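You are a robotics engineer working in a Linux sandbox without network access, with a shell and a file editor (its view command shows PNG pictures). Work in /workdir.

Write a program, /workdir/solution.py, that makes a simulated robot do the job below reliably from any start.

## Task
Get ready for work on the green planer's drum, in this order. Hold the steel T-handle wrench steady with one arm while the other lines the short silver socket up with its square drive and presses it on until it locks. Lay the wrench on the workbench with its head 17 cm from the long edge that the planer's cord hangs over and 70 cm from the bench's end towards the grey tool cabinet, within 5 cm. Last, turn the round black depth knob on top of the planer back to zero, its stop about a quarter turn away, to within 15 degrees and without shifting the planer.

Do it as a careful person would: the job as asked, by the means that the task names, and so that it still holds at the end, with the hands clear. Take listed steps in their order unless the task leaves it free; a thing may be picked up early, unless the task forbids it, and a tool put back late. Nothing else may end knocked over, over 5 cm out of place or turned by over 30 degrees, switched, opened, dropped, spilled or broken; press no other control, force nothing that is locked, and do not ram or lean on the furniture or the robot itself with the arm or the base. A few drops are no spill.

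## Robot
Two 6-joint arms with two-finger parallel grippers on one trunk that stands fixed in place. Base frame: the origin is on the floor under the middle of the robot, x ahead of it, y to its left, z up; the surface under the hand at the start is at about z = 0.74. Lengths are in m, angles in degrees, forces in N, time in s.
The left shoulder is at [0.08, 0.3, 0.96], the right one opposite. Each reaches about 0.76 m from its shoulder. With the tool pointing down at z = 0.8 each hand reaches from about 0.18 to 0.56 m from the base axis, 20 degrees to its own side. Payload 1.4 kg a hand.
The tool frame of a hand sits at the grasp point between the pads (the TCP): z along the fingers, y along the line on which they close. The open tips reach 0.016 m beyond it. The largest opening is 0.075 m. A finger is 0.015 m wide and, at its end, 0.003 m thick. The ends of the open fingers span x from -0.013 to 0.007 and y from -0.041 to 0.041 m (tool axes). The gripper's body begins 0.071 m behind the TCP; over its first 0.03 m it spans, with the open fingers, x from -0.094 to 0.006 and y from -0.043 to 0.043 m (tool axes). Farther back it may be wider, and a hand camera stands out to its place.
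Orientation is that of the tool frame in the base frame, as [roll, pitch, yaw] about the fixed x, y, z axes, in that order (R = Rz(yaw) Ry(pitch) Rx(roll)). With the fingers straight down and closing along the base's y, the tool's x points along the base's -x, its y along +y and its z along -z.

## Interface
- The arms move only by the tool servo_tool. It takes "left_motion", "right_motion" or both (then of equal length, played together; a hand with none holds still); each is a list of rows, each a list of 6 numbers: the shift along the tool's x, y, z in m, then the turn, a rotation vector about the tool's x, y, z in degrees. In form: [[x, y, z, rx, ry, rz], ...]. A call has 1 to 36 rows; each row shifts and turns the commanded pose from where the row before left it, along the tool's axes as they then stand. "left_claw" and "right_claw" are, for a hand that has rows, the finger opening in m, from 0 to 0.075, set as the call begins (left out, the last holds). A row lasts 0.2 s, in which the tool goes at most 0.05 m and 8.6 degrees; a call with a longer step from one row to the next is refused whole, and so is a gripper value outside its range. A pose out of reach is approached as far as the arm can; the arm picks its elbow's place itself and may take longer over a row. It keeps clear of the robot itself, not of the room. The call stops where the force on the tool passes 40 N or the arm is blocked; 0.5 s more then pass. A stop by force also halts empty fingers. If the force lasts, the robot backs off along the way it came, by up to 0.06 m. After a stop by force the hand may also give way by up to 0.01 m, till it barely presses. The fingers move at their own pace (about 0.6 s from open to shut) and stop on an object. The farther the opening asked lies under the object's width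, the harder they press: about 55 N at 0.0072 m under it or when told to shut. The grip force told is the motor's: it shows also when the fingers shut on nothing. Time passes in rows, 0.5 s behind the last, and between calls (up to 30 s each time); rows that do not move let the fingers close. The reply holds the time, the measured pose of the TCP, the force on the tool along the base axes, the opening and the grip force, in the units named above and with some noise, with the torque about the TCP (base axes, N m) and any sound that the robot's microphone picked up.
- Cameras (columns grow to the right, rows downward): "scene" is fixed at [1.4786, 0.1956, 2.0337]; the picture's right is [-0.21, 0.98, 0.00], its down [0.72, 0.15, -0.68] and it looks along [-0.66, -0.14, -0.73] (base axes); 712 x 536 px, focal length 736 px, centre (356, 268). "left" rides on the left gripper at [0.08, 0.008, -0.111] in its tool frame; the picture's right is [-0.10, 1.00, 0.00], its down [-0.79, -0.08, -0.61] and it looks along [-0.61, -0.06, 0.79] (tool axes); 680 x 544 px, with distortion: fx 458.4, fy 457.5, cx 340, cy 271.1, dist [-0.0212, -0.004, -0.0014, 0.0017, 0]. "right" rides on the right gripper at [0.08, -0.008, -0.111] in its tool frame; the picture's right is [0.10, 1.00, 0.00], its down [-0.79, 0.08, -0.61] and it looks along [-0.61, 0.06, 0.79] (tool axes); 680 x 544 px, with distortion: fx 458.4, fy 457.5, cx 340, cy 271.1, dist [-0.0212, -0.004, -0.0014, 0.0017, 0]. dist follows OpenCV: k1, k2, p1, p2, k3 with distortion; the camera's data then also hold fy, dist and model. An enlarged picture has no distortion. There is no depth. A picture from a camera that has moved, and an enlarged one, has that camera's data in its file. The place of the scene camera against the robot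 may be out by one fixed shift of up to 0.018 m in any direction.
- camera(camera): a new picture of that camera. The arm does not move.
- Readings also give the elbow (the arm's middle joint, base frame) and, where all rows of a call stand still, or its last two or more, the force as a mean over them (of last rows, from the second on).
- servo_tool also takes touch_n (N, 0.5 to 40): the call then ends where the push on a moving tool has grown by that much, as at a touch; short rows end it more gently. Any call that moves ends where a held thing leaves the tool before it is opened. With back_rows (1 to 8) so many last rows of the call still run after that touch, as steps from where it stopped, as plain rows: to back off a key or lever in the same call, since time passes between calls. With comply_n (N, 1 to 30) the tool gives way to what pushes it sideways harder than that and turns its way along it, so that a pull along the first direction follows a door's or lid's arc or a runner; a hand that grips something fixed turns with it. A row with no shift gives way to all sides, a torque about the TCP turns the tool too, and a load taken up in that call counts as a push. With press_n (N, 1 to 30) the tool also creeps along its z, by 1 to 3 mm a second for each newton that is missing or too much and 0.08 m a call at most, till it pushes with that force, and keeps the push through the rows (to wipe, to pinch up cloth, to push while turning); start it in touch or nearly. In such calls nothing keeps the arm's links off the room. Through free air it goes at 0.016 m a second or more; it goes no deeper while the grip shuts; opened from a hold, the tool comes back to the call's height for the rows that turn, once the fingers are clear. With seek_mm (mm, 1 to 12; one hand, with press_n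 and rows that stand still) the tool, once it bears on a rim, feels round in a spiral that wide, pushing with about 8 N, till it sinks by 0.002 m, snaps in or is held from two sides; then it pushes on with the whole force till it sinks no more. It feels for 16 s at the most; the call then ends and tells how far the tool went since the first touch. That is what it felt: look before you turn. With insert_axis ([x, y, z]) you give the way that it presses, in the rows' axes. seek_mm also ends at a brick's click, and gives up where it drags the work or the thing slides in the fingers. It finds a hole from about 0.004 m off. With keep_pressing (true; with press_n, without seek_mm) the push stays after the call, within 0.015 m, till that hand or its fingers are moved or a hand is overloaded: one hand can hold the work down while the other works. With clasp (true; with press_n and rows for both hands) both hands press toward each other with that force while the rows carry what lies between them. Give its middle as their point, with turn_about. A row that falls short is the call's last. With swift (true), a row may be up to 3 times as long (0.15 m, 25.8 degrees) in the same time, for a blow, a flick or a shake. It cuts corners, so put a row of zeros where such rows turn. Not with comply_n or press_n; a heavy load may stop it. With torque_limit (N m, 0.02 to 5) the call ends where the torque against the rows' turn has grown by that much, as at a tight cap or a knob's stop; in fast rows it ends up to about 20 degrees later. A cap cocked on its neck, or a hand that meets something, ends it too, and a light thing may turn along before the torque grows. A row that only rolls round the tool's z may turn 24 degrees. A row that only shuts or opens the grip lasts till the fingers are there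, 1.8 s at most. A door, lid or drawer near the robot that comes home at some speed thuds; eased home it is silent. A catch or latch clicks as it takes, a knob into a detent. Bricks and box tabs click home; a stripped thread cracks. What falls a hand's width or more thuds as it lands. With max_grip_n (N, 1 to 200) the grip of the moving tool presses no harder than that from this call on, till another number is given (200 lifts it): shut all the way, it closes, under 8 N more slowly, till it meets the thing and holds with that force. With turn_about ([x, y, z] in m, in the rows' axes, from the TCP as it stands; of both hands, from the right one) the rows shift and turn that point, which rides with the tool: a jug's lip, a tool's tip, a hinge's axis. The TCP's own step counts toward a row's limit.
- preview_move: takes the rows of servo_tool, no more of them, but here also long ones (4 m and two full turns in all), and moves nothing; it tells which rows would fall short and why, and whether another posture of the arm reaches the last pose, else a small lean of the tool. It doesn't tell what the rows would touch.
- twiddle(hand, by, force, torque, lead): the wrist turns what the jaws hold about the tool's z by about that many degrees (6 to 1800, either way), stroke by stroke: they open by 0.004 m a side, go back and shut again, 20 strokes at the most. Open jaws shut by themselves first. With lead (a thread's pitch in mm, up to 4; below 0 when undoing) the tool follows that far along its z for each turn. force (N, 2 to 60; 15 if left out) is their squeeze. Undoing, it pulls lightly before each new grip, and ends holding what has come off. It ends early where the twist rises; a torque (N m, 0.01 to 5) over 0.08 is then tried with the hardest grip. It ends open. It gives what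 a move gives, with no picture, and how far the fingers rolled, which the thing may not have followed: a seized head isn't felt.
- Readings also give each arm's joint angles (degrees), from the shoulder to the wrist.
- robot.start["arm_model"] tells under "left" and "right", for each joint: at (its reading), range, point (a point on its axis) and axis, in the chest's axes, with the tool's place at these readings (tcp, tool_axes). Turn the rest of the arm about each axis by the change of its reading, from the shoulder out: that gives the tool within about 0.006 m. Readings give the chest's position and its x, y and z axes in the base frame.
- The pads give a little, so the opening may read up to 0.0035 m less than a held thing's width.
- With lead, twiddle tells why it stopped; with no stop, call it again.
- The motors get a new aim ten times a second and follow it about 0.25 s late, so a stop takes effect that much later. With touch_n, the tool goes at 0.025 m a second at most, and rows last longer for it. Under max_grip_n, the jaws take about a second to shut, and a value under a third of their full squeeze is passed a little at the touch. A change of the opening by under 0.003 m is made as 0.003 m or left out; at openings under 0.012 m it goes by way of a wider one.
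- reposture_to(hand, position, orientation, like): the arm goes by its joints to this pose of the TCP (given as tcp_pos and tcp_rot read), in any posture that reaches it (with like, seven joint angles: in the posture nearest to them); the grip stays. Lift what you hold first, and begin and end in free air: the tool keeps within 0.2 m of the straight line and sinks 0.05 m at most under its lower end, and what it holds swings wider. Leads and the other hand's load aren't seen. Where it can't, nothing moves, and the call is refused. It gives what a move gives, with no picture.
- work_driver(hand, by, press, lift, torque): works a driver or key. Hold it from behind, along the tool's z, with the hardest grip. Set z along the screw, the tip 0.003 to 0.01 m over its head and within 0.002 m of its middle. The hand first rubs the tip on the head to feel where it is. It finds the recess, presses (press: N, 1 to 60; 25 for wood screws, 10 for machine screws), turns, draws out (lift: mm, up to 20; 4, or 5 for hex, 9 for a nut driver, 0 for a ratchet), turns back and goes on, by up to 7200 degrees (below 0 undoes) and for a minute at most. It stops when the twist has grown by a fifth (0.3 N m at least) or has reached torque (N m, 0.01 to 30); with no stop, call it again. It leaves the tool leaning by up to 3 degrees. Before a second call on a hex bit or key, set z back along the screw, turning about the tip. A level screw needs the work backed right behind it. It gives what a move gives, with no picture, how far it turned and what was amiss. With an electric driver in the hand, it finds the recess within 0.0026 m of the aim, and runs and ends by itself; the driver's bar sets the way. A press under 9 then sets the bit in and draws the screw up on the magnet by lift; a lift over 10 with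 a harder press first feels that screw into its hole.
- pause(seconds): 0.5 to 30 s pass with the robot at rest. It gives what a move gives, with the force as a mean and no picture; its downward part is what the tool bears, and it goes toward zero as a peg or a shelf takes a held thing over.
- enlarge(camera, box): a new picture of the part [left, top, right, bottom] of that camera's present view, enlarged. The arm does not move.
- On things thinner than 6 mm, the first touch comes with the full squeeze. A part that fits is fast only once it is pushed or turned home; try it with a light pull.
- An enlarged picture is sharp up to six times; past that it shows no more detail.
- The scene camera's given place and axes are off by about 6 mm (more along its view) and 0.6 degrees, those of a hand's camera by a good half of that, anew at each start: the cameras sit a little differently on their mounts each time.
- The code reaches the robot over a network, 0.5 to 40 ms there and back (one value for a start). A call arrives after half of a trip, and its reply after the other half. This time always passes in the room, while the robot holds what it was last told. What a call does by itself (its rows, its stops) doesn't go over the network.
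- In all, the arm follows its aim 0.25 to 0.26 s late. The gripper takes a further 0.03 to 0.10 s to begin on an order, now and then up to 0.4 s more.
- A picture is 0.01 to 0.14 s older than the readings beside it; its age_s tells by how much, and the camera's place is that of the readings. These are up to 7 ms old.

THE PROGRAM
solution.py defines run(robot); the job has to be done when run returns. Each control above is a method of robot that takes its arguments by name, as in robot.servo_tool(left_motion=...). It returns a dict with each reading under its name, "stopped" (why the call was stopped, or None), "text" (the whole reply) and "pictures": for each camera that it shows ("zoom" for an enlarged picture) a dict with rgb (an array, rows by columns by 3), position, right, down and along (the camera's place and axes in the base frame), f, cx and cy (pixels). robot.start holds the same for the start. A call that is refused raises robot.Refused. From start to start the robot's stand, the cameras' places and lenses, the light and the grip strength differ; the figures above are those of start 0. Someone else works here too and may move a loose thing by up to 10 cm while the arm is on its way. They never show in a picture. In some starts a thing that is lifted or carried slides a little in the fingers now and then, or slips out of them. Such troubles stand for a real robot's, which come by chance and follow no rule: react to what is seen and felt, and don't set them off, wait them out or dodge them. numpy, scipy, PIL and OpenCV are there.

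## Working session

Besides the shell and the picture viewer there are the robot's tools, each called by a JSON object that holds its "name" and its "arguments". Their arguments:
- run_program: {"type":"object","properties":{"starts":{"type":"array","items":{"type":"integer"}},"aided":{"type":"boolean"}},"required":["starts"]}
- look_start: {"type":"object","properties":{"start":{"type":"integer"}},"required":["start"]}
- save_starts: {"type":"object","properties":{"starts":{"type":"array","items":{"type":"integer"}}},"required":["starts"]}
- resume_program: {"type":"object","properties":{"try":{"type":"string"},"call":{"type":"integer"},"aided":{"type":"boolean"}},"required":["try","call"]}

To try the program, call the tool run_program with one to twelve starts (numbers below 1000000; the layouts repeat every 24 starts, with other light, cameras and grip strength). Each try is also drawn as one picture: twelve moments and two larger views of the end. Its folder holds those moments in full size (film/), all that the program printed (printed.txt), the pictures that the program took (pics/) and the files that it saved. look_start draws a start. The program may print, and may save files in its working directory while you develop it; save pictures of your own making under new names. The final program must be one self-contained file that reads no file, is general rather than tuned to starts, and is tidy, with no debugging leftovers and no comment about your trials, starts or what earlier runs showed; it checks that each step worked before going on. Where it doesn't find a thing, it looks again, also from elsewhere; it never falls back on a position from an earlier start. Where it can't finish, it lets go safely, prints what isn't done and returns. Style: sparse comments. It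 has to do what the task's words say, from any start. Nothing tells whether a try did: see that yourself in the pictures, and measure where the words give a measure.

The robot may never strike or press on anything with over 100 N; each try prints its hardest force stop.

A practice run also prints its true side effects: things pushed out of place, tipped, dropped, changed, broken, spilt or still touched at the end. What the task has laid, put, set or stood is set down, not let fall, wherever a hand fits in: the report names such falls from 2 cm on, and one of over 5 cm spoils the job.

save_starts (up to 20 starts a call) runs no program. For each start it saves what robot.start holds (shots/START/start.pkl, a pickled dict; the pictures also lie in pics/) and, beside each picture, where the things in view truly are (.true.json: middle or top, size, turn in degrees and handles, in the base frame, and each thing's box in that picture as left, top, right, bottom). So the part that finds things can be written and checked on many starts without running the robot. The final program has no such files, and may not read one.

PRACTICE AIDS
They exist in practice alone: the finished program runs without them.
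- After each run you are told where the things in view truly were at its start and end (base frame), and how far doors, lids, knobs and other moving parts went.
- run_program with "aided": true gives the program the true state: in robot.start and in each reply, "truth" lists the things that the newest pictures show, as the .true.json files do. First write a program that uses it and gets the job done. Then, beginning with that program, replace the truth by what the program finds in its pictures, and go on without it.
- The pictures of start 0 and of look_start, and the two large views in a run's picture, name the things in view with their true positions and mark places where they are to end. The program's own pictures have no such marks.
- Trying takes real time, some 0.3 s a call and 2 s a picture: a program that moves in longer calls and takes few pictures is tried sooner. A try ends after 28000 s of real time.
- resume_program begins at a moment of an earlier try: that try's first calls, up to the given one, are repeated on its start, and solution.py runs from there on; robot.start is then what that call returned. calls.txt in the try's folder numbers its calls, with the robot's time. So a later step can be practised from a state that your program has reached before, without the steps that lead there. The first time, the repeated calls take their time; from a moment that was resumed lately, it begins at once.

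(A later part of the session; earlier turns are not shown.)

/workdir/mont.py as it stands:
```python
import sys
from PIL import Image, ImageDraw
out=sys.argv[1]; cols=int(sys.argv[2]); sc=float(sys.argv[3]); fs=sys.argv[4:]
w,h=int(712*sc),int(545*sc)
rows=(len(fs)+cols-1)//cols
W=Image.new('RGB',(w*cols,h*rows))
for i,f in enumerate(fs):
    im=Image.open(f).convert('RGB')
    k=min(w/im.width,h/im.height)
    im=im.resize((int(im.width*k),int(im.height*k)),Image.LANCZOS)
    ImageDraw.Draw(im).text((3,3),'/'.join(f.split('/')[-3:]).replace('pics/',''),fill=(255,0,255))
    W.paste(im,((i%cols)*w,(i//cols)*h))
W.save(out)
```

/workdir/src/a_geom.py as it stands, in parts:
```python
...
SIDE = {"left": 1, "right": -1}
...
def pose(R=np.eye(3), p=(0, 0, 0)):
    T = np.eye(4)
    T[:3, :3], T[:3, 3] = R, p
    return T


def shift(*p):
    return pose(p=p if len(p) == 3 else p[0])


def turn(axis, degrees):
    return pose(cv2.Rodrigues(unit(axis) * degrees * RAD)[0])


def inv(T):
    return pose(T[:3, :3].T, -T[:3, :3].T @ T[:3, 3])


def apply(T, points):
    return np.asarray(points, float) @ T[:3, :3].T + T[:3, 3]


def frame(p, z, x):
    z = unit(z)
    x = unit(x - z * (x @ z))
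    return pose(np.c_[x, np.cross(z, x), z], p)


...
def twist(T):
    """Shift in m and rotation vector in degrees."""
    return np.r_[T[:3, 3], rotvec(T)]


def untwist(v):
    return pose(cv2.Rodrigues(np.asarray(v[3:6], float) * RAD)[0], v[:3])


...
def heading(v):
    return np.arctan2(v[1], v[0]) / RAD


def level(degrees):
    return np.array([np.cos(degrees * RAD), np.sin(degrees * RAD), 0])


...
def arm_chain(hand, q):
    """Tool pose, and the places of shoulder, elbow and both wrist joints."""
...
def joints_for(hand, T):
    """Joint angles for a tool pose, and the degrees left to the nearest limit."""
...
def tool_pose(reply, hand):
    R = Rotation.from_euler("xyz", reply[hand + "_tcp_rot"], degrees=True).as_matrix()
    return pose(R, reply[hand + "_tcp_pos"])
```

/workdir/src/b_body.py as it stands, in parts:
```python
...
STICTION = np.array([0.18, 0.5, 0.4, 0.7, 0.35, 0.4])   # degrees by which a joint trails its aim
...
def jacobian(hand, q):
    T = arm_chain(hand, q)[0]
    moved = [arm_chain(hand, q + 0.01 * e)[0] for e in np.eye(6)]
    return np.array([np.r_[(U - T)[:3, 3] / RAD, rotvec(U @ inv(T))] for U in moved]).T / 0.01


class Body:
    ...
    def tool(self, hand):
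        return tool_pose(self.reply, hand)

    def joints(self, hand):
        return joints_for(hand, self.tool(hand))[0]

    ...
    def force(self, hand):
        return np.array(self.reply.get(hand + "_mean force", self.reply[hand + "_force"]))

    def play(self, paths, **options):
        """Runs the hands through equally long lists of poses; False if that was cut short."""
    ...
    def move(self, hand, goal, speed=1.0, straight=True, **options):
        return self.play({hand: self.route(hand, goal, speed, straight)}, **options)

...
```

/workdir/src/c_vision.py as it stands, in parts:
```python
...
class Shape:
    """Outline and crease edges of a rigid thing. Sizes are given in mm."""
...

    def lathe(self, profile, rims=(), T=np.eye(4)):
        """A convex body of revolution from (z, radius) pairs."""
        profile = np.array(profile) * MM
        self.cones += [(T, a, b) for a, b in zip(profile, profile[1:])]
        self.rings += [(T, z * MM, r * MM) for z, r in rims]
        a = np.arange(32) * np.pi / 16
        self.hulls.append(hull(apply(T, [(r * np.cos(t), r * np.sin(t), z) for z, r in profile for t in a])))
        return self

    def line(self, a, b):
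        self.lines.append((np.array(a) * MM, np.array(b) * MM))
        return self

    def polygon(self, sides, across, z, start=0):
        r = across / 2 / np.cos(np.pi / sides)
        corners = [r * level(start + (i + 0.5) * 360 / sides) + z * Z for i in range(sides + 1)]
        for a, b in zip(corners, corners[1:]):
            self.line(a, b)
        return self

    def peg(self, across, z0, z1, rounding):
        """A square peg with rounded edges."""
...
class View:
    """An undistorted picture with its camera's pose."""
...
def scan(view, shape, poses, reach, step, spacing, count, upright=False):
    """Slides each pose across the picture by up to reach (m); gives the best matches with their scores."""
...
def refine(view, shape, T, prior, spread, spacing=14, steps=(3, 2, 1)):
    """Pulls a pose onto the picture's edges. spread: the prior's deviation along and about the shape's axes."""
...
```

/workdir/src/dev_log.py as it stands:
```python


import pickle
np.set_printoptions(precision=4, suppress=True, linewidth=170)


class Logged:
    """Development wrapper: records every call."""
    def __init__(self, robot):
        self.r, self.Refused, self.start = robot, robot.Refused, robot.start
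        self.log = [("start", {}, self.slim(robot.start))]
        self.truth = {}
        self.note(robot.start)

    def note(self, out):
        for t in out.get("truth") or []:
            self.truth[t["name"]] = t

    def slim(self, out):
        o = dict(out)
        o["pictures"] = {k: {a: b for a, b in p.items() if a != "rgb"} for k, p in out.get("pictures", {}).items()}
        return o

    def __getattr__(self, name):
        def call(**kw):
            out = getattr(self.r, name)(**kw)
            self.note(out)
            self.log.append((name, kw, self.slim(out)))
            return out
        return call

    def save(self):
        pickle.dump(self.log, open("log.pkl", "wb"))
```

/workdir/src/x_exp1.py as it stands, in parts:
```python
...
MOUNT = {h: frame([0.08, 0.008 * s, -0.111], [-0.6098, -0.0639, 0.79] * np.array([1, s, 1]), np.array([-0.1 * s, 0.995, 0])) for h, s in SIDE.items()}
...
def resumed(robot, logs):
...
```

View /workdir/view/a.png

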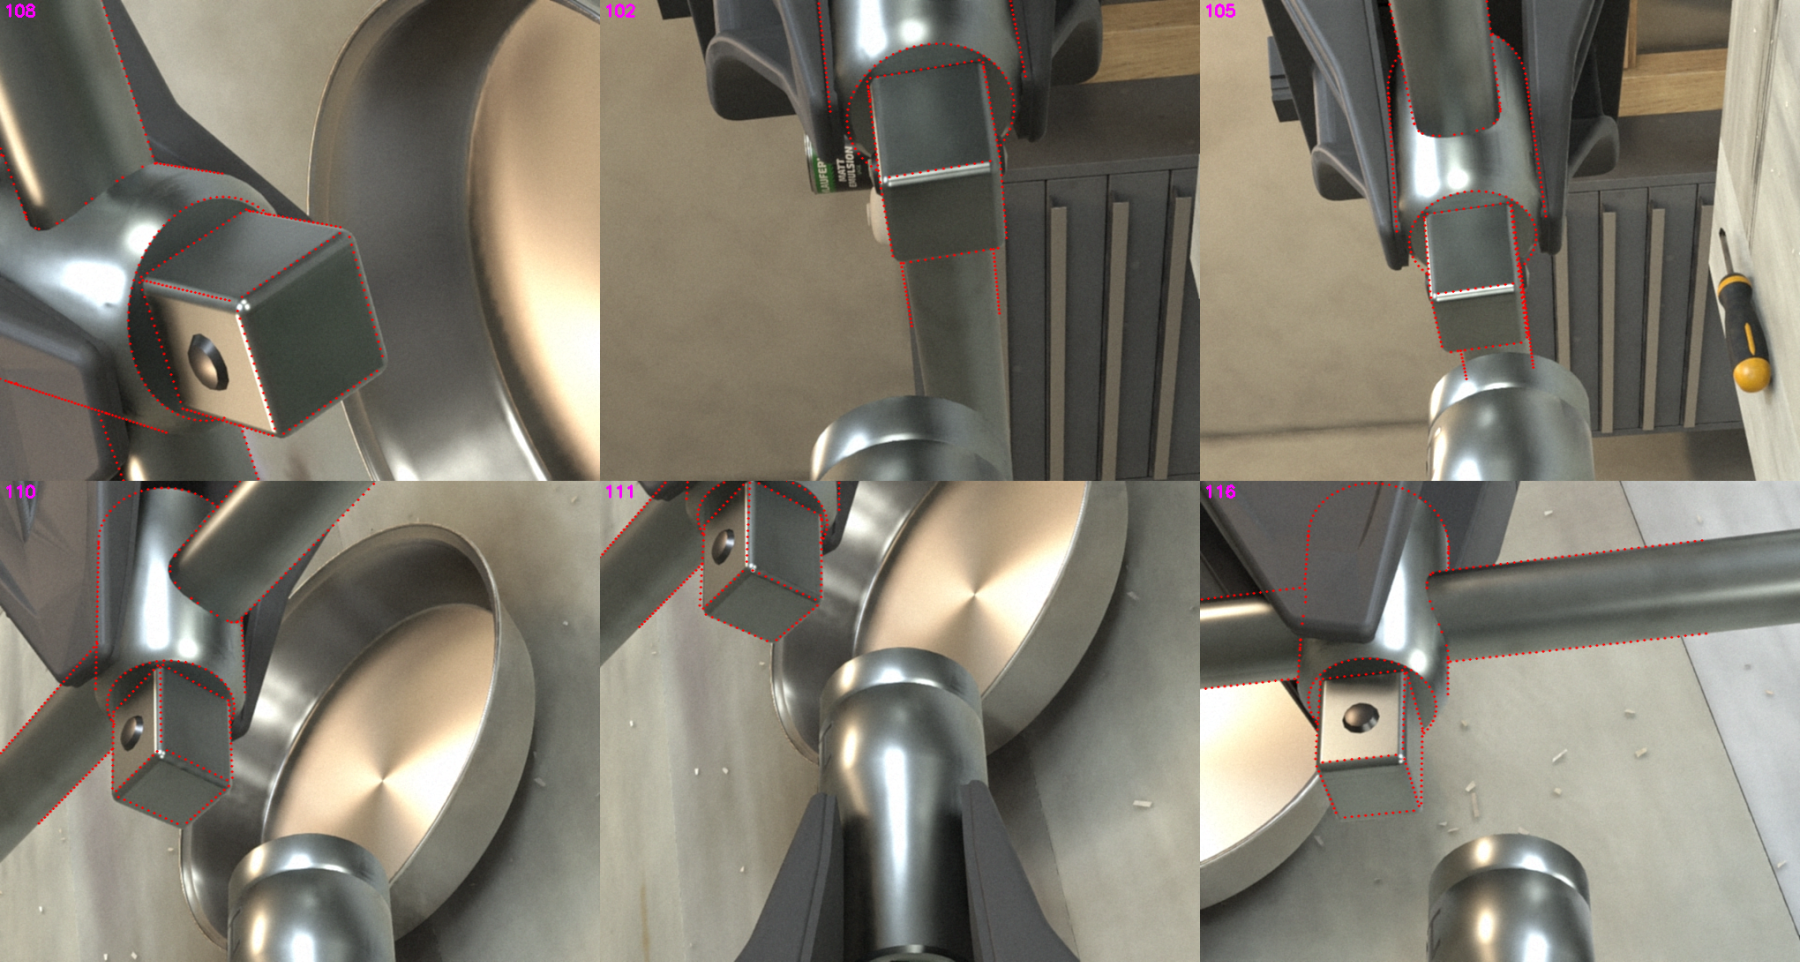

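```bash
cd /workdir; export OMP_NUM_THREADS=1 OPENBLAS_NUM_THREADS=1; cat > j1.py <<'E'
exec(open('dev.py').read())
log=pickle.load(open(f'runs/{sys.argv[1]}/log.pkl','rb'))
H=sys.argv[2]
aim={h:tool_pose(log[0][2],h) for h in SIDE}
pq=pa=None
for i,(n,kw,o) in enumerate(log):
    if n=='servo_tool':
        for h in SIDE:
            for r in kw.get(h+'_motion',[]): aim[h]=aim[h]@untwist(np.array(r))
    if 'left_tcp_pos' not in o: continue
    a=joints_for(H,aim[H])[0]; q=joints_for(H,tool_pose(o,H))[0]
    if pq is not None and (abs(a-pa).max()>0 or abs(q-pq).max()>0.12):
        f=lambda v:' '.join('%6.2f'%x for x in v)
        print('%3d %5s %2d'%(i,n[:5],len(kw.get(H+'_motion',[]))),'da',f(a-pa),' dq',f(q-pq),' lag',f(a-q))
    pq,pa=q,a
E
python j1.py 006_start0 right; python j1.py 006_start0 left
```

```text
  1 servo  4 da  -0.26  -0.09   7.88 -27.49  -0.30   0.24  dq  -0.12   0.06   7.49 -27.05  -0.19   0.27  lag  -0.14  -0.15   0.39  -0.44  -0.11  -0.04
  4 servo  2 da   0.00   4.66   4.28  -8.94   0.00  -0.00  dq   0.10   4.02   4.34  -8.96   0.10  -0.00  lag  -0.24   0.49   0.33  -0.42  -0.21  -0.03
  5 servo  1 da  -0.24   0.49   0.33  -0.42  -0.21   0.00  dq  -0.05   0.28   0.53  -0.91   0.02   0.04  lag  -0.42   0.70   0.13   0.07  -0.44  -0.08
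  6 servo  1 da  -0.18   0.21  -0.68   1.33  -0.23   0.00  dq  -0.23   0.37  -0.26   1.28  -0.38   0.07  lag  -0.37   0.53  -0.29   0.12  -0.29  -0.14
  7 servo  1 da   0.26  -0.76   0.54  -1.63   0.57  -0.00  dq   0.08  -0.04  -0.03  -1.34   0.10  -0.02  lag  -0.19  -0.19   0.27  -0.18   0.18  -0.13
  8 servo  1 da  -0.25  -0.13   0.08   1.38  -0.00  -0.00  dq  -0.07  -0.02   0.16   0.76   0.11   0.03  lag  -0.37  -0.30   0.20   0.44   0.07  -0.15
  9 servo  1 da   0.25  -0.11  -0.55  -1.06  -0.00  -0.00  dq   0.04  -0.02  -0.22  -0.16   0.02   0.04  lag  -0.16  -0.39  -0.13  -0.46   0.06  -0.20
 11 servo  2 da   0.15   3.44   1.91  -4.37  -0.13   0.00  dq   0.16   2.22   1.46  -4.28   0.09  -0.03  lag  -0.17   0.83   0.32  -0.54  -0.16  -0.16
 12 servo  1 da  -0.39   0.83   0.32  -0.54  -0.16  -0.00  dq  -0.28   1.10   0.23  -0.63  -0.26  -0.17  lag  -0.28   0.56   0.40  -0.46  -0.06   0.01
 13 servo  1 da   0.33  -0.87   0.09  -0.00   0.52   0.00  dq   0.15  -0.10   0.12  -0.23   0.32   0.05  lag  -0.10  -0.21   0.36  -0.24   0.15  -0.04
 14 servo  1 da  -0.26  -0.17   0.00   1.15  -0.63   0.00  dq  -0.15  -0.06   0.08   0.59  -0.32  -0.05  lag  -0.21  -0.31   0.29   0.33  -0.17   0.01
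 15 servo  1 da   0.33  -0.11  -0.60  -1.12   0.52  -0.00  dq   0.16   0.04  -0.38  -0.26   0.19  -0.03  lag  -0.04  -0.46   0.07  -0.53   0.17   0.04
 16 servo  1 da  -0.27  -0.15   0.75  -0.00  -0.50  -0.00  dq  -0.11   0.01   0.15  -0.16  -0.00  -0.01  lag  -0.20  -0.62   0.67  -0.37  -0.33   0.06
 18 servo  6 da   0.00   0.00   0.00   0.00   0.00   0.00  dq  -0.04  -0.42   0.27   0.15  -0.02  -0.04  lag  -0.16  -0.20   0.39  -0.51  -0.32   0.10
 20 servo  5 da   0.00  -6.89  -4.85  11.75   0.00   0.00  dq   0.04  -5.90  -4.00  10.81   0.02   0.04  lag  -0.20  -1.19  -0.46   0.43  -0.33   0.06
 23 servo 14 da  45.26  12.08 -19.35   7.69   0.25   0.00  dq  44.52  10.19 -18.92   7.73  -0.29   0.02  lag   0.53   0.71  -0.90   0.39   0.21   0.02
 24 servo  2 da  -0.00   4.52   4.44  -8.96  -0.00  -0.00  dq   0.44   4.67   3.25  -8.11   0.15   0.13  lag   0.08   0.56   0.30  -0.46   0.06  -0.11
 25 servo  1 da   0.08   0.56   0.30  -0.46   0.00   0.00  dq   0.11   0.49   0.29  -0.38  -0.10   0.01  lag   0.05   0.62   0.31  -0.53   0.16  -0.12
 26 servo  3 da  -0.00   1.80   0.86  -2.65  -0.00  -0.00  dq  -0.01   0.64   0.48  -1.21   0.10  -0.01  lag   0.06   1.78   0.69  -1.97   0.06  -0.11
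 28 servo  4 da   0.00   0.00   0.00   0.00   0.00   0.00  dq   0.05   0.94  -0.04  -0.80   0.02   0.05  lag   0.00   0.84   0.75  -1.19   0.04  -0.17
 29 servo  7 da  -0.00  -8.14  -7.94  16.09  -0.00  -0.00  dq  -0.12  -6.20  -6.79  14.79  -0.04  -0.11  lag   0.12  -1.10  -0.40   0.10   0.08  -0.06
 31 servo 18 da -28.22  19.60 -36.18  28.98  13.19  61.02  dq -27.88  17.45 -35.82  28.47  12.90  60.59  lag  -0.23   1.06  -0.75   0.59   0.37   0.37
 34 servo  2 da  -0.00   0.97   8.41  -9.38   0.00   0.00  dq   0.09   1.38   7.14  -8.48   0.03   0.20  lag  -0.32   0.65   0.52  -0.31   0.35   0.17
 35 servo  1 da  -0.32   0.65   0.52  -0.31   0.35  -0.00  dq  -0.31   0.68   0.96  -0.61   0.10  -0.07  lag  -0.33   0.62   0.08  -0.02   0.60   0.24
 36 servo  1 da  -0.00  -0.63  -0.92   1.14   0.25   0.24  dq  -0.05   0.03  -0.28   0.93   0.48   0.20  lag  -0.28  -0.04  -0.56   0.19   0.36   0.28
 37 servo  1 da   0.26  -0.06  -0.16  -1.47  -0.65  -0.00  dq   0.20   0.04  -0.73  -1.00  -0.22   0.19  lag  -0.22  -0.14   0.01  -0.28  -0.07   0.09
 38 servo  1 da  -0.38  -0.10   1.05   1.21  -0.00  -0.00  dq  -0.27  -0.01   1.71   0.62  -0.01   0.07  lag  -0.33  -0.23  -0.66   0.30  -0.06   0.01
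 39 servo  1 da   0.32  -0.09  -1.63  -1.10  -0.00  -0.71  dq   0.30  -0.19  -2.67  -0.40   0.08  -0.18  lag  -0.30  -0.13   0.39  -0.39  -0.14  -0.52
 41 servo  2 da   0.11   1.70   4.10  -3.89   0.06   0.47  dq  -0.08   1.04   3.63  -3.56  -0.10  -0.10  lag  -0.11   0.53   0.86  -0.72   0.01   0.04
 42 servo  1 da  -0.33   0.53   0.86  -0.72  -0.00  -0.00  dq  -0.26   0.58   1.61  -1.21  -0.05  -0.12  lag  -0.19   0.48   0.10  -0.23   0.06   0.16
 43 servo  1 da   0.36  -0.65  -1.23   1.33  -0.00  -0.00  dq   0.22  -0.11  -1.61   1.38   0.04   0.04  lag  -0.05  -0.06   0.49  -0.28   0.01   0.12
 44 servo  1 da  -0.30   0.66   1.34  -1.73  -0.00  -0.00  dq  -0.16   0.19   1.05  -1.66  -0.00   0.04  lag  -0.19   0.41   0.78  -0.35   0.02   0.08
 45 servo  1 da   0.29  -0.73  -0.67   1.61  -0.00  -0.00  dq   0.19  -0.02  -0.21   1.12   0.02   0.09  lag  -0.08  -0.31   0.32   0.14  -0.01  -0.01
 46 servo  1 da  -0.32  -0.11   0.00  -1.19  -0.00  -0.00  dq  -0.21  -0.07  -0.35  -0.37   0.04   0.01  lag  -0.20  -0.35   0.67  -0.68  -0.04  -0.02
 48 servo  6 da   0.00   0.00   0.00   0.00   0.00   0.00  dq   0.01   0.07  -0.11  -0.43  -0.14  -0.01  lag  -0.21  -0.42   0.78  -0.25   0.10  -0.01
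 50 servo  5 da   0.00  -2.43  -9.12  11.55   0.00   0.00  dq  -0.07  -1.03  -8.77  11.53   0.02  -0.07  lag  -0.13  -1.82   0.43  -0.22   0.08   0.06
 52 pause  0 da   0.00   0.00   0.00   0.00   0.00   0.00  dq   0.01   0.05  -0.22   0.26   0.05   0.03  lag  -0.14  -1.87   0.65  -0.48   0.03   0.02
 54 servo 33 da -12.04 -15.83  79.54 -145.80 -73.67  28.98  dq -12.02 -15.77  80.04 -142.93 -72.73  27.69  lag  -0.15  -1.92   0.12  -3.34  -0.91   1.32
 77 servo  4 da  14.51   2.17  -5.54   3.37  14.51   0.00  dq  13.98   1.03  -4.67   2.40  13.50   0.43  lag   0.43  -0.56  -0.99  -2.34   0.15   0.91
 78 servo  1 da   0.43  -1.16  -0.99  -3.18   0.15   0.91  dq   0.34  -0.21  -0.84  -2.42   0.06   0.90  lag   0.51  -1.52  -1.14  -3.11   0.24   0.92
 79 servo  1 da   0.09  -0.35  -0.15  -0.00   0.09  -0.00  dq   0.11  -0.08  -0.19  -0.17   0.01   0.01  lag   0.49  -1.79  -1.11  -2.94   0.32   0.91
 80 servo  1 da   0.00  -0.28  -0.00   1.08   0.00  -0.00  dq   0.08  -0.02   0.01   0.59   0.08  -0.01  lag   0.42  -2.05  -1.11  -2.45   0.24   0.92
 81 servo  1 da  -0.31  -0.26  -0.00  -1.19   0.00  -0.00  dq  -0.21  -0.21  -0.14  -0.37  -0.01   0.02  lag   0.32  -2.10  -0.97  -3.26   0.25   0.90
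 82 servo  1 da   0.33  -0.05   0.65  -0.00   0.00  -0.00  dq   0.30  -0.18   0.03   0.01   0.10  -0.10  lag   0.35  -1.97  -0.35  -3.27   0.15   1.00
 56 servo 12 da -38.99   1.92   6.18 -32.69   2.17   5.06  dq -38.79   1.23   6.19 -32.52   2.12   4.86  lag  -0.17   0.69  -0.01  -0.17   0.05   0.23
 59 servo  2 da  -0.00   4.66   4.12  -8.78   0.00   0.00  dq   0.02   4.44   4.22  -8.76  -0.03  -0.08  lag  -0.19   0.91  -0.11  -0.19   0.08   0.30
 60 servo  1 da  -0.19   0.91  -0.59  -0.19  -0.00   0.30  dq  -0.15   1.09  -0.09  -0.09   0.05   0.54  lag  -0.24   0.73  -0.61  -0.29   0.03   0.07
 61 servo  1 da  -0.05  -0.78   0.00  -0.10  -0.00  -0.72  dq  -0.02  -0.11   0.03  -0.41   0.14  -0.04  lag  -0.26   0.06  -0.64   0.02  -0.11  -0.61
 63 servo  2 da   0.24   2.99   2.12  -4.37   0.00   0.41  dq   0.01   2.10   1.64  -4.24  -0.02  -0.37  lag  -0.03   0.96  -0.16  -0.11  -0.09   0.18
 64 servo  1 da  -0.25   0.96  -0.64  -0.11  -0.51  -0.00  dq  -0.16   1.04   0.03  -0.41  -0.49  -0.03  lag  -0.13   0.88  -0.82   0.19  -0.12   0.21
 65 servo  1 da   0.34  -0.68  -0.18   1.14   0.81   0.21  dq   0.10  -0.06  -0.11   0.61   0.49   0.29  lag   0.11   0.27  -0.90   0.71   0.21   0.12
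 66 servo  1 da   0.00  -0.00  -0.08  -1.16  -0.51  -0.00  dq   0.08  -0.01  -0.19  -0.22  -0.23   0.06  lag   0.03   0.28  -0.78  -0.23  -0.08   0.06
 67 servo  1 da  -0.28  -0.00   0.60  -0.10   0.55  -0.00  dq  -0.17   0.01   0.06  -0.84   0.29  -0.01  lag  -0.07   0.27  -0.24   0.51   0.18   0.07
 68 servo  1 da   0.33  -0.00   0.06   1.58  -0.58  -0.00  dq   0.14   0.02  -0.01   1.59  -0.12  -0.07  lag   0.11   0.25  -0.17   0.50  -0.28   0.14
 70 servo  6 da   0.00   0.00   0.00   0.00   0.00   0.00  dq  -0.07  -0.24  -0.23   0.67  -0.01   0.03  lag   0.19   0.49   0.06  -0.16  -0.27   0.11
 72 servo  5 da   0.00  -6.88  -4.53  11.41   0.00   0.00  dq   0.06  -5.19  -4.05  11.15   0.00   0.04  lag   0.06  -1.19  -0.46   0.12  -0.29   0.01
 75 servo 36 da  38.39  16.67  11.21 -90.71  70.29 -90.23  dq  38.15  14.74  10.77 -89.37  69.37 -89.14  lag   0.29   0.72   0.01  -1.23   0.62  -1.09
 76 servo  6 da   2.25   0.98   0.66  -5.32   4.12  -5.29  dq   2.36   1.37   0.44  -5.58   4.26  -5.67  lag   0.18   0.32   0.22  -0.97   0.48  -0.71
 83 servo  2 da  -6.64  -0.89   2.11  -1.22  -6.64  -0.00  dq  -6.56  -0.21   2.49  -0.67  -6.36   0.10  lag   0.08  -0.39  -0.18  -1.46   0.18  -0.71
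 84 servo  1 da   0.30  -0.39  -0.66  -1.46   0.60  -0.71  dq   0.13  -0.35  -0.04  -1.64   0.42  -0.81  lag   0.25  -0.43  -0.80  -1.28   0.35  -0.61
 85 servo  1 da  -0.26  -0.04  -0.14   1.02  -0.67   0.00  dq  -0.15  -0.02  -0.10   0.12  -0.55  -0.20  lag   0.13  -0.46  -0.83  -0.38   0.23  -0.41
```

```bash
cd /workdir; python - <<'E'
s=open('src/x_main.py').read()
head=s.split('def main(robot):')[0]
open('src/x_res.py','w').write(head)
open('src/x_main.py','w').write('''
def main(robot):
    b = resumed(robot, [('006_start0', 86)])
    rng = np.random.default_rng(0)
    b.move('left', shift(0.01 * level(80)) @ b.aim['left'])
    for h in ('left', 'right'):
        q0 = joints_for(h, b.aim[h])[0]
        T0 = b.tool(h); m0 = b.joints(h)
        J = jacobian(h, q0)
        def go(offsets):
            b.play({h: [arm_chain(h, q + o)[0] for o in offsets]})
        plans = {
            'ramp+': [-1.5 * STICTION] * 2 + [STICTION * t for t in np.linspace(-1.5, 1, 10)],
            'ramp+fast': [-1.5 * STICTION] * 2 + [STICTION * t for t in (-0.5, 0.5, 1)],
            'dither2': [STICTION * 2 * (-1) ** i * (1 - i / 12) for i in range(13)],
            'dither4': [STICTION * 2.5 * np.sin(i * np.pi / 2) * (1 - i / 20) for i in range(21)],
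        }
        for name, offsets in plans.items():
            E = []
            for k in range(7):
                d = np.r_[rng.uniform(-0.001, 0.001, 3), 0, 0, 0]
                q = joints_for(h, shift(d[:3]) @ arm_chain(h, q0)[0])[0]
                go(offsets)
                E.append(np.r_[(b.tool(h)[:3, 3] - T0[:3, 3] - d[:3]) * 1000, b.joints(h) - q])
            E = np.array(E)
            print(h, name, 'mean', E.mean(0).round(2), 'sd', E.std(0).round(2))
        q = q0
        P = []
        for k in range(4):
            b.reply = robot.pause(seconds=1 + k)
            P.append(np.r_[(b.tool(h)[:3, 3] - T0[:3, 3]) * 1000, b.joints(h) - q])
        print(np.array(P).round(2))
''')
E
cat > mk.sh <<'E'
cd /workdir; cat src/a_geom.py src/b_body.py src/c_vision.py $(ls src/d_shapes.py 2>/dev/null) src/dev_log.py src/x_exp1.py src/x_res.py src/x_main.py > solution.py; python -m py_compile solution.py
E
sh mk.sh
```

```text
(no output)
```

{"name": "resume_program", "arguments": {"try": "006_start0", "call": 86, "aided": true}}

```text
start 0: the program ran to its end; ended at 288 s after 65 calls; force stops 0; side effects: t handle is still touched; socket is still touched; picture: runs/009_start0/film.png
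truly, at the start (base frame, m): sliding t-handle middle [0.543, -0.157, 0.781], turned -45.0 degrees; workbench middle top [0.55, 0.03, 0.74], turned -90.0 degrees; planer depth knob middle [0.633, 0.222, 0.814], turned to 90.0 degrees (shut 0.0, open 240.0); ten millimetre socket middle [0.47, -0.3, 0.762], turned -90.0 degrees; try square middle [0.381, 0.384, 0.744], turned 48.0 degrees; t-handle bar middle [0.543, -0.154, 0.788], slid to -0.0 (shut 0.115, open -0.111); steel parts dish middle [0.55, -0.15, 0.761], turned -90.0 degrees; electric planer middle [0.624, 0.358, 0.813], turned -89.0 degrees; planer front shoe middle [0.633, 0.228, 0.744], slid to 0.0007 (shut 0.0, open 0.002); wax tin lid middle [0.55, -0.65, 0.767], turned -90.0 degrees; wax tin middle [0.55, -0.65, 0.755], turned -90.0 degrees; clamp bolt middle [0.698, 0.049, 0.745], turned -64.0 degrees
truly, at the end (base frame, m): sliding t-handle middle [0.474, 0.011, 0.921], turned -11.0 degrees; workbench middle top [0.55, 0.03, 0.74], turned -90.0 degrees; planer depth knob middle [0.634, 0.222, 0.814], turned to 89.9 degrees (shut 0.0, open 240.0); t-handle bar middle [0.471, 0.005, 0.922], slid to 0.0002 (shut 0.115, open -0.111); ten millimetre socket middle [0.502, 0.082, 0.93], turned -1.0 degrees; steel parts dish middle [0.556, -0.149, 0.761], turned -86.0 degrees; planer front shoe middle [0.633, 0.227, 0.744], slid to 0.0007 (shut 0.0, open 0.002); second clamp plate middle [0.632, 0.284, 0.785], turned 91.0 degrees; clamp bolt middle [0.698, 0.049, 0.745], turned -64.0 degrees; planer drum middle [0.632, 0.29, 0.765], turned to 3.3 degrees (shut 0.0, open 360.0); planer trigger middle [0.63, 0.367, 0.842], slid to -0.0 (shut 0.0, open 0.007); try square middle [0.384, 0.386, 0.744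], turned 48.0 degrees; electric planer middle [0.624, 0.358, 0.813], turned -89.0 degrees
truly, parts that move: planer depth knob turns from 0 (shut) to 240 (open) degrees: 90 at the start, 89.9 to 90 on the way, 89.9 at the end; t-handle bar slides from 115 (shut) to -111 (open) mm: -0 at the start, -0 to 0.2 on the way, 0.2 at the end; planer front shoe slides from 0 (shut) to 2 (open) mm: 0.7 at the start, 0.7 to 0.7 on the way, 0.7 at the end; planer drum turns from 0 (shut) to 360 (open) degrees: 1.8 at the start, 1.8 to 3.3 on the way, 3.3 at the end; planer trigger slides from 0 (shut) to 7 (open) mm: -0 at the start, -0 to -0 on the way, -0 at the end
[(np.float64(0.00819618042600635), np.float64(1.3003630713236392)), (np.float64(0.02764616249836043), np.float64(4.933786108441056))]
left ramp+ mean [-0.19  3.1   2.56  0.06 -0.01  0.84  0.55  0.08  0.34] sd [0.66 0.59 1.31 0.08 0.21 0.21 0.36 0.14 0.21]
left ramp+fast mean [-0.98  2.74  3.93  0.01 -0.27  1.03  0.44  0.08  0.24] sd [0.63 0.39 1.47 0.06 0.19 0.15 0.62 0.13 0.43]
left dither2 mean [-0.56  1.87  4.71 -0.11 -0.33  1.02  0.3  -0.16  0.17] sd [0.84 0.54 0.43 0.07 0.07 0.17 0.41 0.09 0.19]
left dither4 mean [-0.33  1.86  4.63 -0.1  -0.32  0.85  0.64 -0.03  0.38] sd [0.28 0.37 0.57 0.05 0.06 0.12 0.34 0.07 0.2 ]
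[[ 0.    2.4   4.5  -0.03 -0.37  0.75  1.09  0.08  0.63]
 [-0.1   2.4   4.6  -0.03 -0.4   0.78  1.09  0.08  0.63]
 [-0.1   2.4   4.6  -0.03 -0.4   0.78  1.09  0.08  0.63]
 [-0.1   2.4   4.7  -0.03 -0.42  0.79  1.1   0.08  0.63]]
right ramp+ mean [-0.86  2.26  1.04  0.15  1.29  0.51  3.39  0.28 -0.85] sd [0.59 0.73 0.82 0.11 0.16 0.11 0.2  0.16 0.19]
right ramp+fast mean [-1.2   3.36  0.24  0.27  1.56  0.32  3.27  0.21 -0.72] sd [0.66 0.38 0.91 0.09 0.11 0.19 0.24 0.26 0.14]
right dither2 mean [-1.1   2.67  0.45  0.19  1.58  0.42  2.89  0.22 -0.99] sd [0.49 0.54 1.05 0.06 0.14 0.12 0.17 0.09 0.12]
right dither4 mean [-1.98  2.38 -0.96  0.19  1.62  0.66  2.83  0.23 -1.03] sd [0.41 0.42 0.59 0.06 0.04 0.02 0.14 0.13 0.07]
[[-2.    2.2  -0.2   0.2   1.39  0.82  2.97  0.4  -1.  ]
 [-2.    2.2  -0.1   0.2   1.37  0.82  2.99  0.4  -1.  ]
 [-1.9   2.2   0.    0.2   1.36  0.8   3.02  0.39 -1.  ]
 [-1.9   2.2   0.1   0.2   1.34  0.8   3.04  0.39 -1.  ]]
```

```bash
cd /workdir; cat > src/d_shapes.py <<'E'


# ---------------------------------------------------------------- the things

SHOULDER, TIP = 0.016, 0.031        # along the drive, from the bar's axis


def socket_shape(mouth=False, held=False):
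    """Origin in the square mouth, z towards the hex end."""
    rims = [(0, 10.1), (1, 11)] + ([(6.2, 11)] if mouth else [(7.2, 11)])
    s = Shape().lathe([(0, 10.1), (1, 11), (19.6, 11), (24, 7.8)], rims)
    s.lathe([(24, 7.8), (44.1, 7.8), (44.8, 7.2)], [(44.1, 7.8), (44.8, 7.2)], sides=not held)
    return s.polygon(4, 13.2, 0)


def wrench_shape(held=False, length=50):
    """Origin in the middle of the head, x along the bar, z along the drive."""
    s = Shape().lathe([(-18, 10), (-17, 11), (14, 11), (16, 9.3)], [(-18, 10), (-17, 11), (16, 9.3)], sides=not held)
    s.peg(12.6, 16, 31, 0.7).polygon(4, 9, -18).lathe([(-length, 6.4), (length, 6.4)], T=turn(Y, 90))
    a = np.linspace(0, 2 * np.pi, 13)
    for side in (-1, 1):
        seam = 1.01 * np.c_[side * np.sqrt(11 ** 2 - (6.4 * np.cos(a)) ** 2), 6.4 * np.cos(a), 6.4 * np.sin(a)]
        for p, q in zip(seam, seam[1:]):
            s.line(p, q)
    return s
E
python - <<'E'
s=open('/workdir/src/c_vision.py').read()
s=s.replace("def lathe(self, profile, rims=(), T=np.eye(4)):","def lathe(self, profile, rims=(), T=np.eye(4), sides=True):")
s=s.replace("self.cones += [(T, a, b) for a, b in zip(profile, profile[1:])]","self.cones += [(T, a, b) for a, b in zip(profile, profile[1:]) if sides]")
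open('/workdir/src/c_vision.py','w').write(s)
E
cat > src/x_main.py <<'E'

def look(b, cam, points, margin):
    if cam == 'scene':
        p = b.robot.start['pictures']['scene']
        C = frame(p['position'], p['along'], np.array(p['right']))
    else:
        p = b.robot.start['pictures'][cam]
        C = b.tool(cam) @ MOUNT[cam]
    c = apply(inv(C), points)
    px = p['f'] * c[:, :2] / c[:, 2:] + [p['cx'], p['cy']]
    r = margin * p['f'] / c[:, 2:]
    lo, hi = (px - r).min(0), (px + r).max(0)
    H, W = p['rgb'].shape[:2]
    half = max((hi - lo)[0] / 2, (hi - lo)[1] / 2 * W / H, W / 12) * np.array([1, H / W])
    mid = np.clip((lo + hi) / 2, half, [W, H] - half)
    return View(b.robot.enlarge(camera=cam, box=[int(x) for x in np.r_[mid - half, mid + half].round()])['pictures']['zoom'])


def find(v, shape, T0, reach, turns, spread, k=4):
    c = scan(v, shape, [T0 @ t for t in turns], reach, k, 3 * k, 8)
    return max([refine(v, shape, T, pose(T0[:3, :3], T[:3, 3]), spread, steps=(k, 2, 1), spacing=3 * k) for s, T in c], key=lambda f: f.score)


def tw(T): return (twist(T) * [1e3, 1e3, 1e3, 1, 1, 1]).round(2)


def dither(b, h, aim, size=2.5, n=20):
    q = joints_for(h, aim)[0]
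    b.play({h: [arm_chain(h, q + STICTION * size * np.sin(i * np.pi / 2) * (1 - i / n))[0] for i in range(n + 1)]})


WR, SO = wrench_shape(True), socket_shape(held=True)
GW = turn(Y, 15) @ shift(0, 0, 0.021)
GS = turn(Y, 25) @ shift(0, 0, 0.042) @ turn(X, 180)
TURNS = [turn(Y, a) @ turn(X, c) @ turn(Z, e) for a in (-5, 0, 5) for c in (-5, 0, 5) for e in (-4, 4)]
st = dict(W=np.eye(4), S=GS @ turn(Z, 79 - 90), first=True)


def observe(b, scene=False):
    W0 = b.tool('right') @ GW @ st['W']
    S0 = b.tool('left') @ st['S']
    pts = [apply(W0, [0, 0, 0.0]), apply(S0, [0, 0, 0.04])]
    v = look(b, 'left', pts, 0.02)
    if st['first']:
        fw = find(v, WR, W0, 0.02, TURNS, [.008] * 3 + [4] * 3)
        fs = find(v, SO, S0, 0.015, TURNS[::2], [.005] * 3 + [4, 4, .01])
    else:
        fw = find(v, WR, W0, 0.005, [np.eye(4)], [.004] * 3 + [2] * 3)
        fs = refine(v, SO, S0, S0, [.002] * 3 + [2, 2, .01])
    st.update(W=inv(b.tool('right') @ GW) @ fw.T, S=inv(b.tool('left')) @ fs.T, first=False)
    rel = inv(fw.T) @ fs.T
    rel = rel @ turn(Z, -90 * round(heading(rel[:3, 0]) / 90))
    print('left ', tw(rel), round(fw.score, 2), round(fs.score, 2), 'S', tw(inv(GS) @ st['S']), 'F', b.force('left'), b.force('right'))
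    if scene:
        v = look(b, 'scene', pts, 0.04)
        gw = find(v, WR, fw.T, 0.035, TURNS, [.01] * 3 + [4] * 3, 2)
        S1 = gw.T @ inv(fw.T) @ fs.T
        gs = find(v, SO, S1, 0.004, [np.eye(4)], [.002] * 3 + [3, 3, .01], 2)
        r2 = inv(gw.T) @ gs.T
        print('scene', tw(r2 @ turn(Z, -90 * round(heading(r2[:3, 0]) / 90))), round(gw.score, 2), round(gs.score, 2))
    return fw.T, fw.T @ rel, rel


def main(robot):
    b = resumed(robot, [('006_start0', 86)])
    b.move('left', shift(0.01 * level(80)) @ b.aim['left'])
    dither(b, 'right', b.aim['right'])
    dither(b, 'left', b.aim['left'])
    for k, g in enumerate((0.012, 0.005, 0.003, 0.003, 0.003)):
        W, S, rel = observe(b, k > 1)
        D = W @ shift(0, 0, TIP + g) @ inv(S)
        q = joints_for('left', b.aim['left'])[0] + joints_for('left', D @ b.tool('left'))[0] - b.joints('left')
        b.move('left', arm_chain('left', q)[0], speed=0.5)
        dither(b, 'left', b.aim['left'], 2.5 if k < 2 else 2.0)
    W, S, rel = observe(b, True)
    for k in range(8):
        b.play({'left': [shift(-0.0005 * i * W[:3, 2]) @ b.aim['left'] for i in range(1, 6 if k < 3 else 11)]})
        print(b.reply['text'][-200:] if 'click' in b.reply['text'] else '')
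        observe(b)
E
sh mk.sh
```

```text
(no output)
```

{"name": "resume_program", "arguments": {"try": "006_start0", "call": 86, "aided": true}}

```text
start 0: the program ran to its end; ended at 149 s after 39 calls; force stops 0; side effects: t handle is still touched; socket is still touched; picture: runs/010_start0/film.png
truly, at the start (base frame, m): sliding t-handle middle [0.543, -0.157, 0.781], turned -45.0 degrees; workbench middle top [0.55, 0.03, 0.74], turned -90.0 degrees; planer depth knob middle [0.633, 0.222, 0.814], turned to 90.0 degrees (shut 0.0, open 240.0); ten millimetre socket middle [0.47, -0.3, 0.762], turned -90.0 degrees; try square middle [0.381, 0.384, 0.744], turned 48.0 degrees; t-handle bar middle [0.543, -0.154, 0.788], slid to -0.0 (shut 0.115, open -0.111); steel parts dish middle [0.55, -0.15, 0.761], turned -90.0 degrees; electric planer middle [0.624, 0.358, 0.813], turned -89.0 degrees; planer front shoe middle [0.633, 0.228, 0.744], slid to 0.0007 (shut 0.0, open 0.002); wax tin lid middle [0.55, -0.65, 0.767], turned -90.0 degrees; wax tin middle [0.55, -0.65, 0.755], turned -90.0 degrees; clamp bolt middle [0.698, 0.049, 0.745], turned -64.0 degrees
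truly, at the end (base frame, m): sliding t-handle middle [0.484, -0.002, 0.923], turned -13.0 degrees; workbench middle top [0.55, 0.03, 0.74], turned -90.0 degrees; planer depth knob middle [0.633, 0.222, 0.814], turned to 89.9 degrees (shut 0.0, open 240.0); t-handle bar middle [0.481, -0.008, 0.924], slid to 0.0002 (shut 0.115, open -0.111); ten millimetre socket middle [0.491, 0.044, 0.92], turned -3.0 degrees; steel parts dish middle [0.556, -0.149, 0.761], turned -86.0 degrees; clamp bolt middle [0.698, 0.049, 0.745], turned -64.0 degrees; planer front shoe middle [0.633, 0.227, 0.744], slid to 0.0007 (shut 0.0, open 0.002); second clamp plate middle [0.632, 0.284, 0.785], turned 91.0 degrees; planer drum middle [0.632, 0.29, 0.765], turned to 2.3 degrees (shut 0.0, open 360.0); try square middle [0.383, 0.385, 0.744], turned 48.0 degrees; electric planer middle [0.624, 0.358, 0.813], turned -89.0 degrees
truly, parts that move: planer depth knob turns from 0 (shut) to 240 (open) degrees: 90 at the start, 89.9 to 90 on the way, 89.9 at the end; t-handle bar slides from 115 (shut) to -111 (open) mm: -0 at the start, -0 to 0.2 on the way, 0.2 at the end; planer front shoe slides from 0 (shut) to 2 (open) mm: 0.7 at the start, 0.7 to 0.7 on the way, 0.7 at the end; planer drum turns from 0 (shut) to 360 (open) degrees: 1.8 at the start, 1.8 to 2.3 on the way, 2.3 at the end; planer trigger slides from 0 (shut) to 7 (open) mm: -0 at the start, -0 to -0 on the way, -0 at the end
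[(np.float64(0.00819618042600635), np.float64(1.3003630713236392)), (np.float64(0.02764616249836043), np.float64(4.933786108441056))]
left  [-10.11   3.07  63.02  -2.26  -0.94 -11.95] 0.64 0.19 S [ -8.45  -1.25   9.22  -0.41  -0.94 -11.  ] F [ 1.1 -0.3 -1.7] [ 1.6  0.4 -3.9]
left  [-1.92  4.42 41.64 -1.68  0.    0.3 ] 0.48 0.35 S [ -9.16   0.31   7.33  -0.36   0.06 -11.01] F [0.8 0.7 0. ] [ 1.7 -0.1 -4.3]
left  [-4.89 -2.19 34.77  0.64  3.4  -0.36] 0.49 0.49 S [-15.69   0.43   4.93  -1.3    2.2  -11.01] F [-0.1  0.8 -1. ] [ 0.8 -0.4 -3.7]
scene [-3.92 -2.13 35.23 -2.11  5.83 -0.27] 0.53 0.45
left  [ 0.96 -0.47 33.35 -0.65 -0.74  2.29] 0.36 0.52 S [-16.3   -0.07   4.74  -0.9    2.16 -11.02] F [ 0.2  0.1 -1. ] [ 0.9 -0.1 -3.8]
scene [ 1.3  -0.82 33.75 -1.5   2.1   2.27] 0.51 0.45
left  [-0.31  0.38 35.46  1.41  1.56 -2.85] 0.46 0.51 S [-15.79   0.6    4.59  -1.26   2.04 -11.01] F [ 0.4 -0.2 -1. ] [ 1.4  0.6 -4. ]
scene [-0.17 -0.03 35.05  0.06  3.39 -2.81] 0.51 0.46
left  [ 1.4  -3.22 35.04  1.24  0.78 -0.25] 0.44 0.47 S [-16.09   0.42   4.43  -0.73   2.1  -11.02] F [-0.6  0.3 -0.8] [-0.3  0.2 -4.3]
scene [ 1.44 -3.54 34.37 -0.88  2.22 -0.22] 0.53 0.49

left  [ 2.05 -3.28 35.56  1.1   1.09 -1.75] 0.44 0.44 S [-15.85  -0.08   5.03  -1.29   1.8  -11.01] F [-1.3  0.7  0.1] [ 1.   0.  -3.9]

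left  [ 1.8  -3.11 33.01  0.75  0.94 -0.38] 0.39 0.44 S [-15.7   -0.18   4.87  -1.23   2.03 -11.01] F [ 1.3  0.1 -1.1] [ 0.8 -0.8 -4.1]

left  [ 2.14 -3.18 33.13  0.24  0.69  0.79] 0.42 0.43 S [-15.52  -0.33   4.74  -1.39   1.98 -11.01] F [ 0.5  1.  -1.5] [ 1.2  0.2 -3.5]

left  [ 2.25 -3.33 33.19 -0.09  1.24  0.97] 0.42 0.44 S [-15.53  -0.     5.12  -1.58   1.74 -11.  ] F [ 1.6  2.1 -2.6] [ 0.9 -1.2 -4.6]

left  [-2.06 -3.31 31.61  0.53 -0.84  0.09] 0.29 0.43 S [-15.43  -0.31   4.91  -1.35   1.78 -11.01] F [0.4 3.7 0.6] [ 0.  -2.7 -3.1]

left  [-3.22 -3.43 30.63  0.07 -1.22  0.15] 0.32 0.44 S [-15.79  -0.05   4.49  -1.88   1.67 -11.  ] F [ 0.9  5.2 -2.1] [ 0.5 -2.5 -2.8]

left  [-3.61 -3.76 30.32 -0.6  -0.4  -0.01] 0.34 0.4 S [-15.36  -0.58   4.77  -2.4    1.76 -10.99] F [ 2.3  5.6 -1.5] [ 1.6 -4.8 -4.4]

left  [-4.19 -4.62 30.49 -1.83 -0.26 -0.05] 0.33 0.38 S [-15.52  -1.53   5.17  -3.65   1.79 -10.97] F [ 1.6  7.9 -0.7] [ 0.9 -5.5 -3.3]
```

```bash
cd /workdir; ls runs/010_start0/pics/*.png | tr '\n' ' '; python mont.py view/a.png 4 0.65 $(ls runs/010_start0/pics/*zoom.png | tail -18 | sed -n '1p;2p;3p;4p;7p;9p;10p;12p;14p;15p;16p;18p'); python j1.py 010_start0 left
```

```text
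runs/010_start0/pics/107_zoom.png runs/010_start0/pics/111_zoom.png runs/010_start0/pics/115_zoom.png runs/010_start0/pics/116_zoom.png runs/010_start0/pics/120_zoom.png runs/010_start0/pics/121_zoom.png runs/010_start0/pics/125_zoom.png runs/010_start0/pics/126_zoom.png runs/010_start0/pics/129_zoom.png runs/010_start0/pics/130_zoom.png runs/010_start0/pics/133_zoom.png runs/010_start0/pics/135_zoom.png runs/010_start0/pics/137_zoom.png runs/010_start0/pics/139_zoom.png runs/010_start0/pics/142_zoom.png runs/010_start0/pics/144_zoom.png runs/010_start0/pics/146_zoom.png runs/010_start0/pics/149_zoom.png   1 servo  1 da   1.34   0.11  -0.28   0.16   1.34   0.00  dq   1.10   0.03  -0.18  -0.15   1.00  -0.09  lag   0.24   0.09  -0.09   0.31   0.34   0.09
  3 servo 21 da  -0.00   0.00  -0.00  -0.00  -0.00   0.00  dq   0.24  -0.03  -0.43   0.14   0.54  -0.30  lag  -0.04   0.18   0.29   0.15  -0.14   0.39
  5 servo  5 da  -2.67  -3.20   3.84   7.48  -3.14  -4.28  dq  -2.53  -2.70   3.49   7.76  -3.01  -3.66  lag  -0.18  -0.31   0.64  -0.13  -0.27  -0.24
  6 servo 21 da   0.00   0.00   0.00  -0.00  -0.00   0.00  dq  -0.06  -0.72   0.25  -0.05   0.01  -0.38  lag  -0.12   0.41   0.39  -0.08  -0.28   0.15
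  8 servo  1 da  -0.83   2.73   0.45  -7.75  -0.70  -4.68  dq  -0.51   1.90   0.09  -7.57  -0.49  -4.39  lag  -0.44   1.25   0.75  -0.26  -0.49  -0.14
  9 servo 21 da   0.00   0.00  -0.00  -0.00  -0.00   0.00  dq  -0.45   0.93   0.27  -0.47  -0.38  -0.44  lag   0.01   0.32   0.48   0.21  -0.11   0.29
 12 servo  2 da   0.22  -0.58  -1.99   5.03   3.58   2.41  dq   0.16  -0.23  -1.44   4.65   3.01   2.05  lag   0.07  -0.02  -0.07   0.59   0.46   0.65
 13 servo 21 da  -0.00   0.00   0.00  -0.00  -0.00   0.00  dq   0.03  -0.49  -0.52   1.19   0.60   0.79  lag   0.04   0.47   0.45  -0.60  -0.14  -0.14
 16 servo  1 da   0.02   1.46   0.42  -6.36  -0.76  -2.40  dq   0.01   0.69  -0.06  -5.74  -0.77  -1.83  lag   0.06   1.24   0.93  -1.22  -0.12  -0.71
 17 servo 21 da   0.00   0.00  -0.00  -0.00  -0.00   0.00  dq   0.10   0.83   0.48  -1.03  -0.18  -0.74  lag  -0.04   0.41   0.45  -0.19   0.05   0.03
 20 servo  2 da  -0.08  -2.29  -1.42  11.22   1.43   5.07  dq  -0.12  -1.19  -0.91   9.45   1.27   3.96  lag  -0.00  -0.69  -0.06   1.58   0.21   1.15
 21 servo 21 da   0.00   0.00   0.00  -0.00  -0.00   0.00  dq   0.10  -0.89  -0.31   1.97   0.29   1.24  lag  -0.10   0.19   0.25  -0.39  -0.08  -0.09
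 24 servo  5 da  -0.34   0.00   0.06  -0.22  -0.34  -0.17  dq  -0.25   0.13   0.07  -0.63  -0.26  -0.32  lag  -0.19   0.06   0.24   0.02  -0.15   0.06
 26 servo  5 da  -0.34   0.00   0.06  -0.21  -0.34  -0.16  dq  -0.29  -0.04  -0.07   0.03  -0.18  -0.09  lag  -0.25   0.11   0.36  -0.22  -0.30  -0.02
 28 servo  5 da  -0.34   0.01   0.05  -0.20  -0.34  -0.15  dq  -0.09   0.03  -0.02  -0.09  -0.19  -0.09  lag  -0.50   0.09   0.44  -0.34  -0.45  -0.08
 30 servo 10 da  -0.68   0.01   0.09  -0.38  -0.67  -0.29  dq  -0.34  -0.10   0.13  -0.11  -0.92  -0.13  lag  -0.84   0.20   0.41  -0.61  -0.20  -0.25
 32 servo 10 da  -0.68   0.02   0.08  -0.35  -0.68  -0.28  dq  -0.43   0.09  -0.03  -0.45  -1.01  -0.62  lag  -1.09   0.13   0.51  -0.51   0.13   0.09
 34 servo 10 da  -0.68   0.02   0.06  -0.32  -0.68  -0.26  dq  -0.23  -0.10   0.03   0.11  -0.61  -0.09  lag  -1.55   0.25   0.54  -0.95   0.06  -0.09
 36 servo 10 da  -0.68   0.03   0.04  -0.29  -0.68  -0.25  dq  -0.45   0.02  -0.13  -0.24  -1.05  -0.18  lag  -1.78   0.26   0.70  -1.00   0.43  -0.16
 38 servo 10 da  -0.68   0.03   0.02  -0.27  -0.68  -0.23  dq  -0.44  -0.03   0.21  -0.52  -1.13  -0.27  lag  -2.02   0.31   0.52  -0.74   0.89  -0.12
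```

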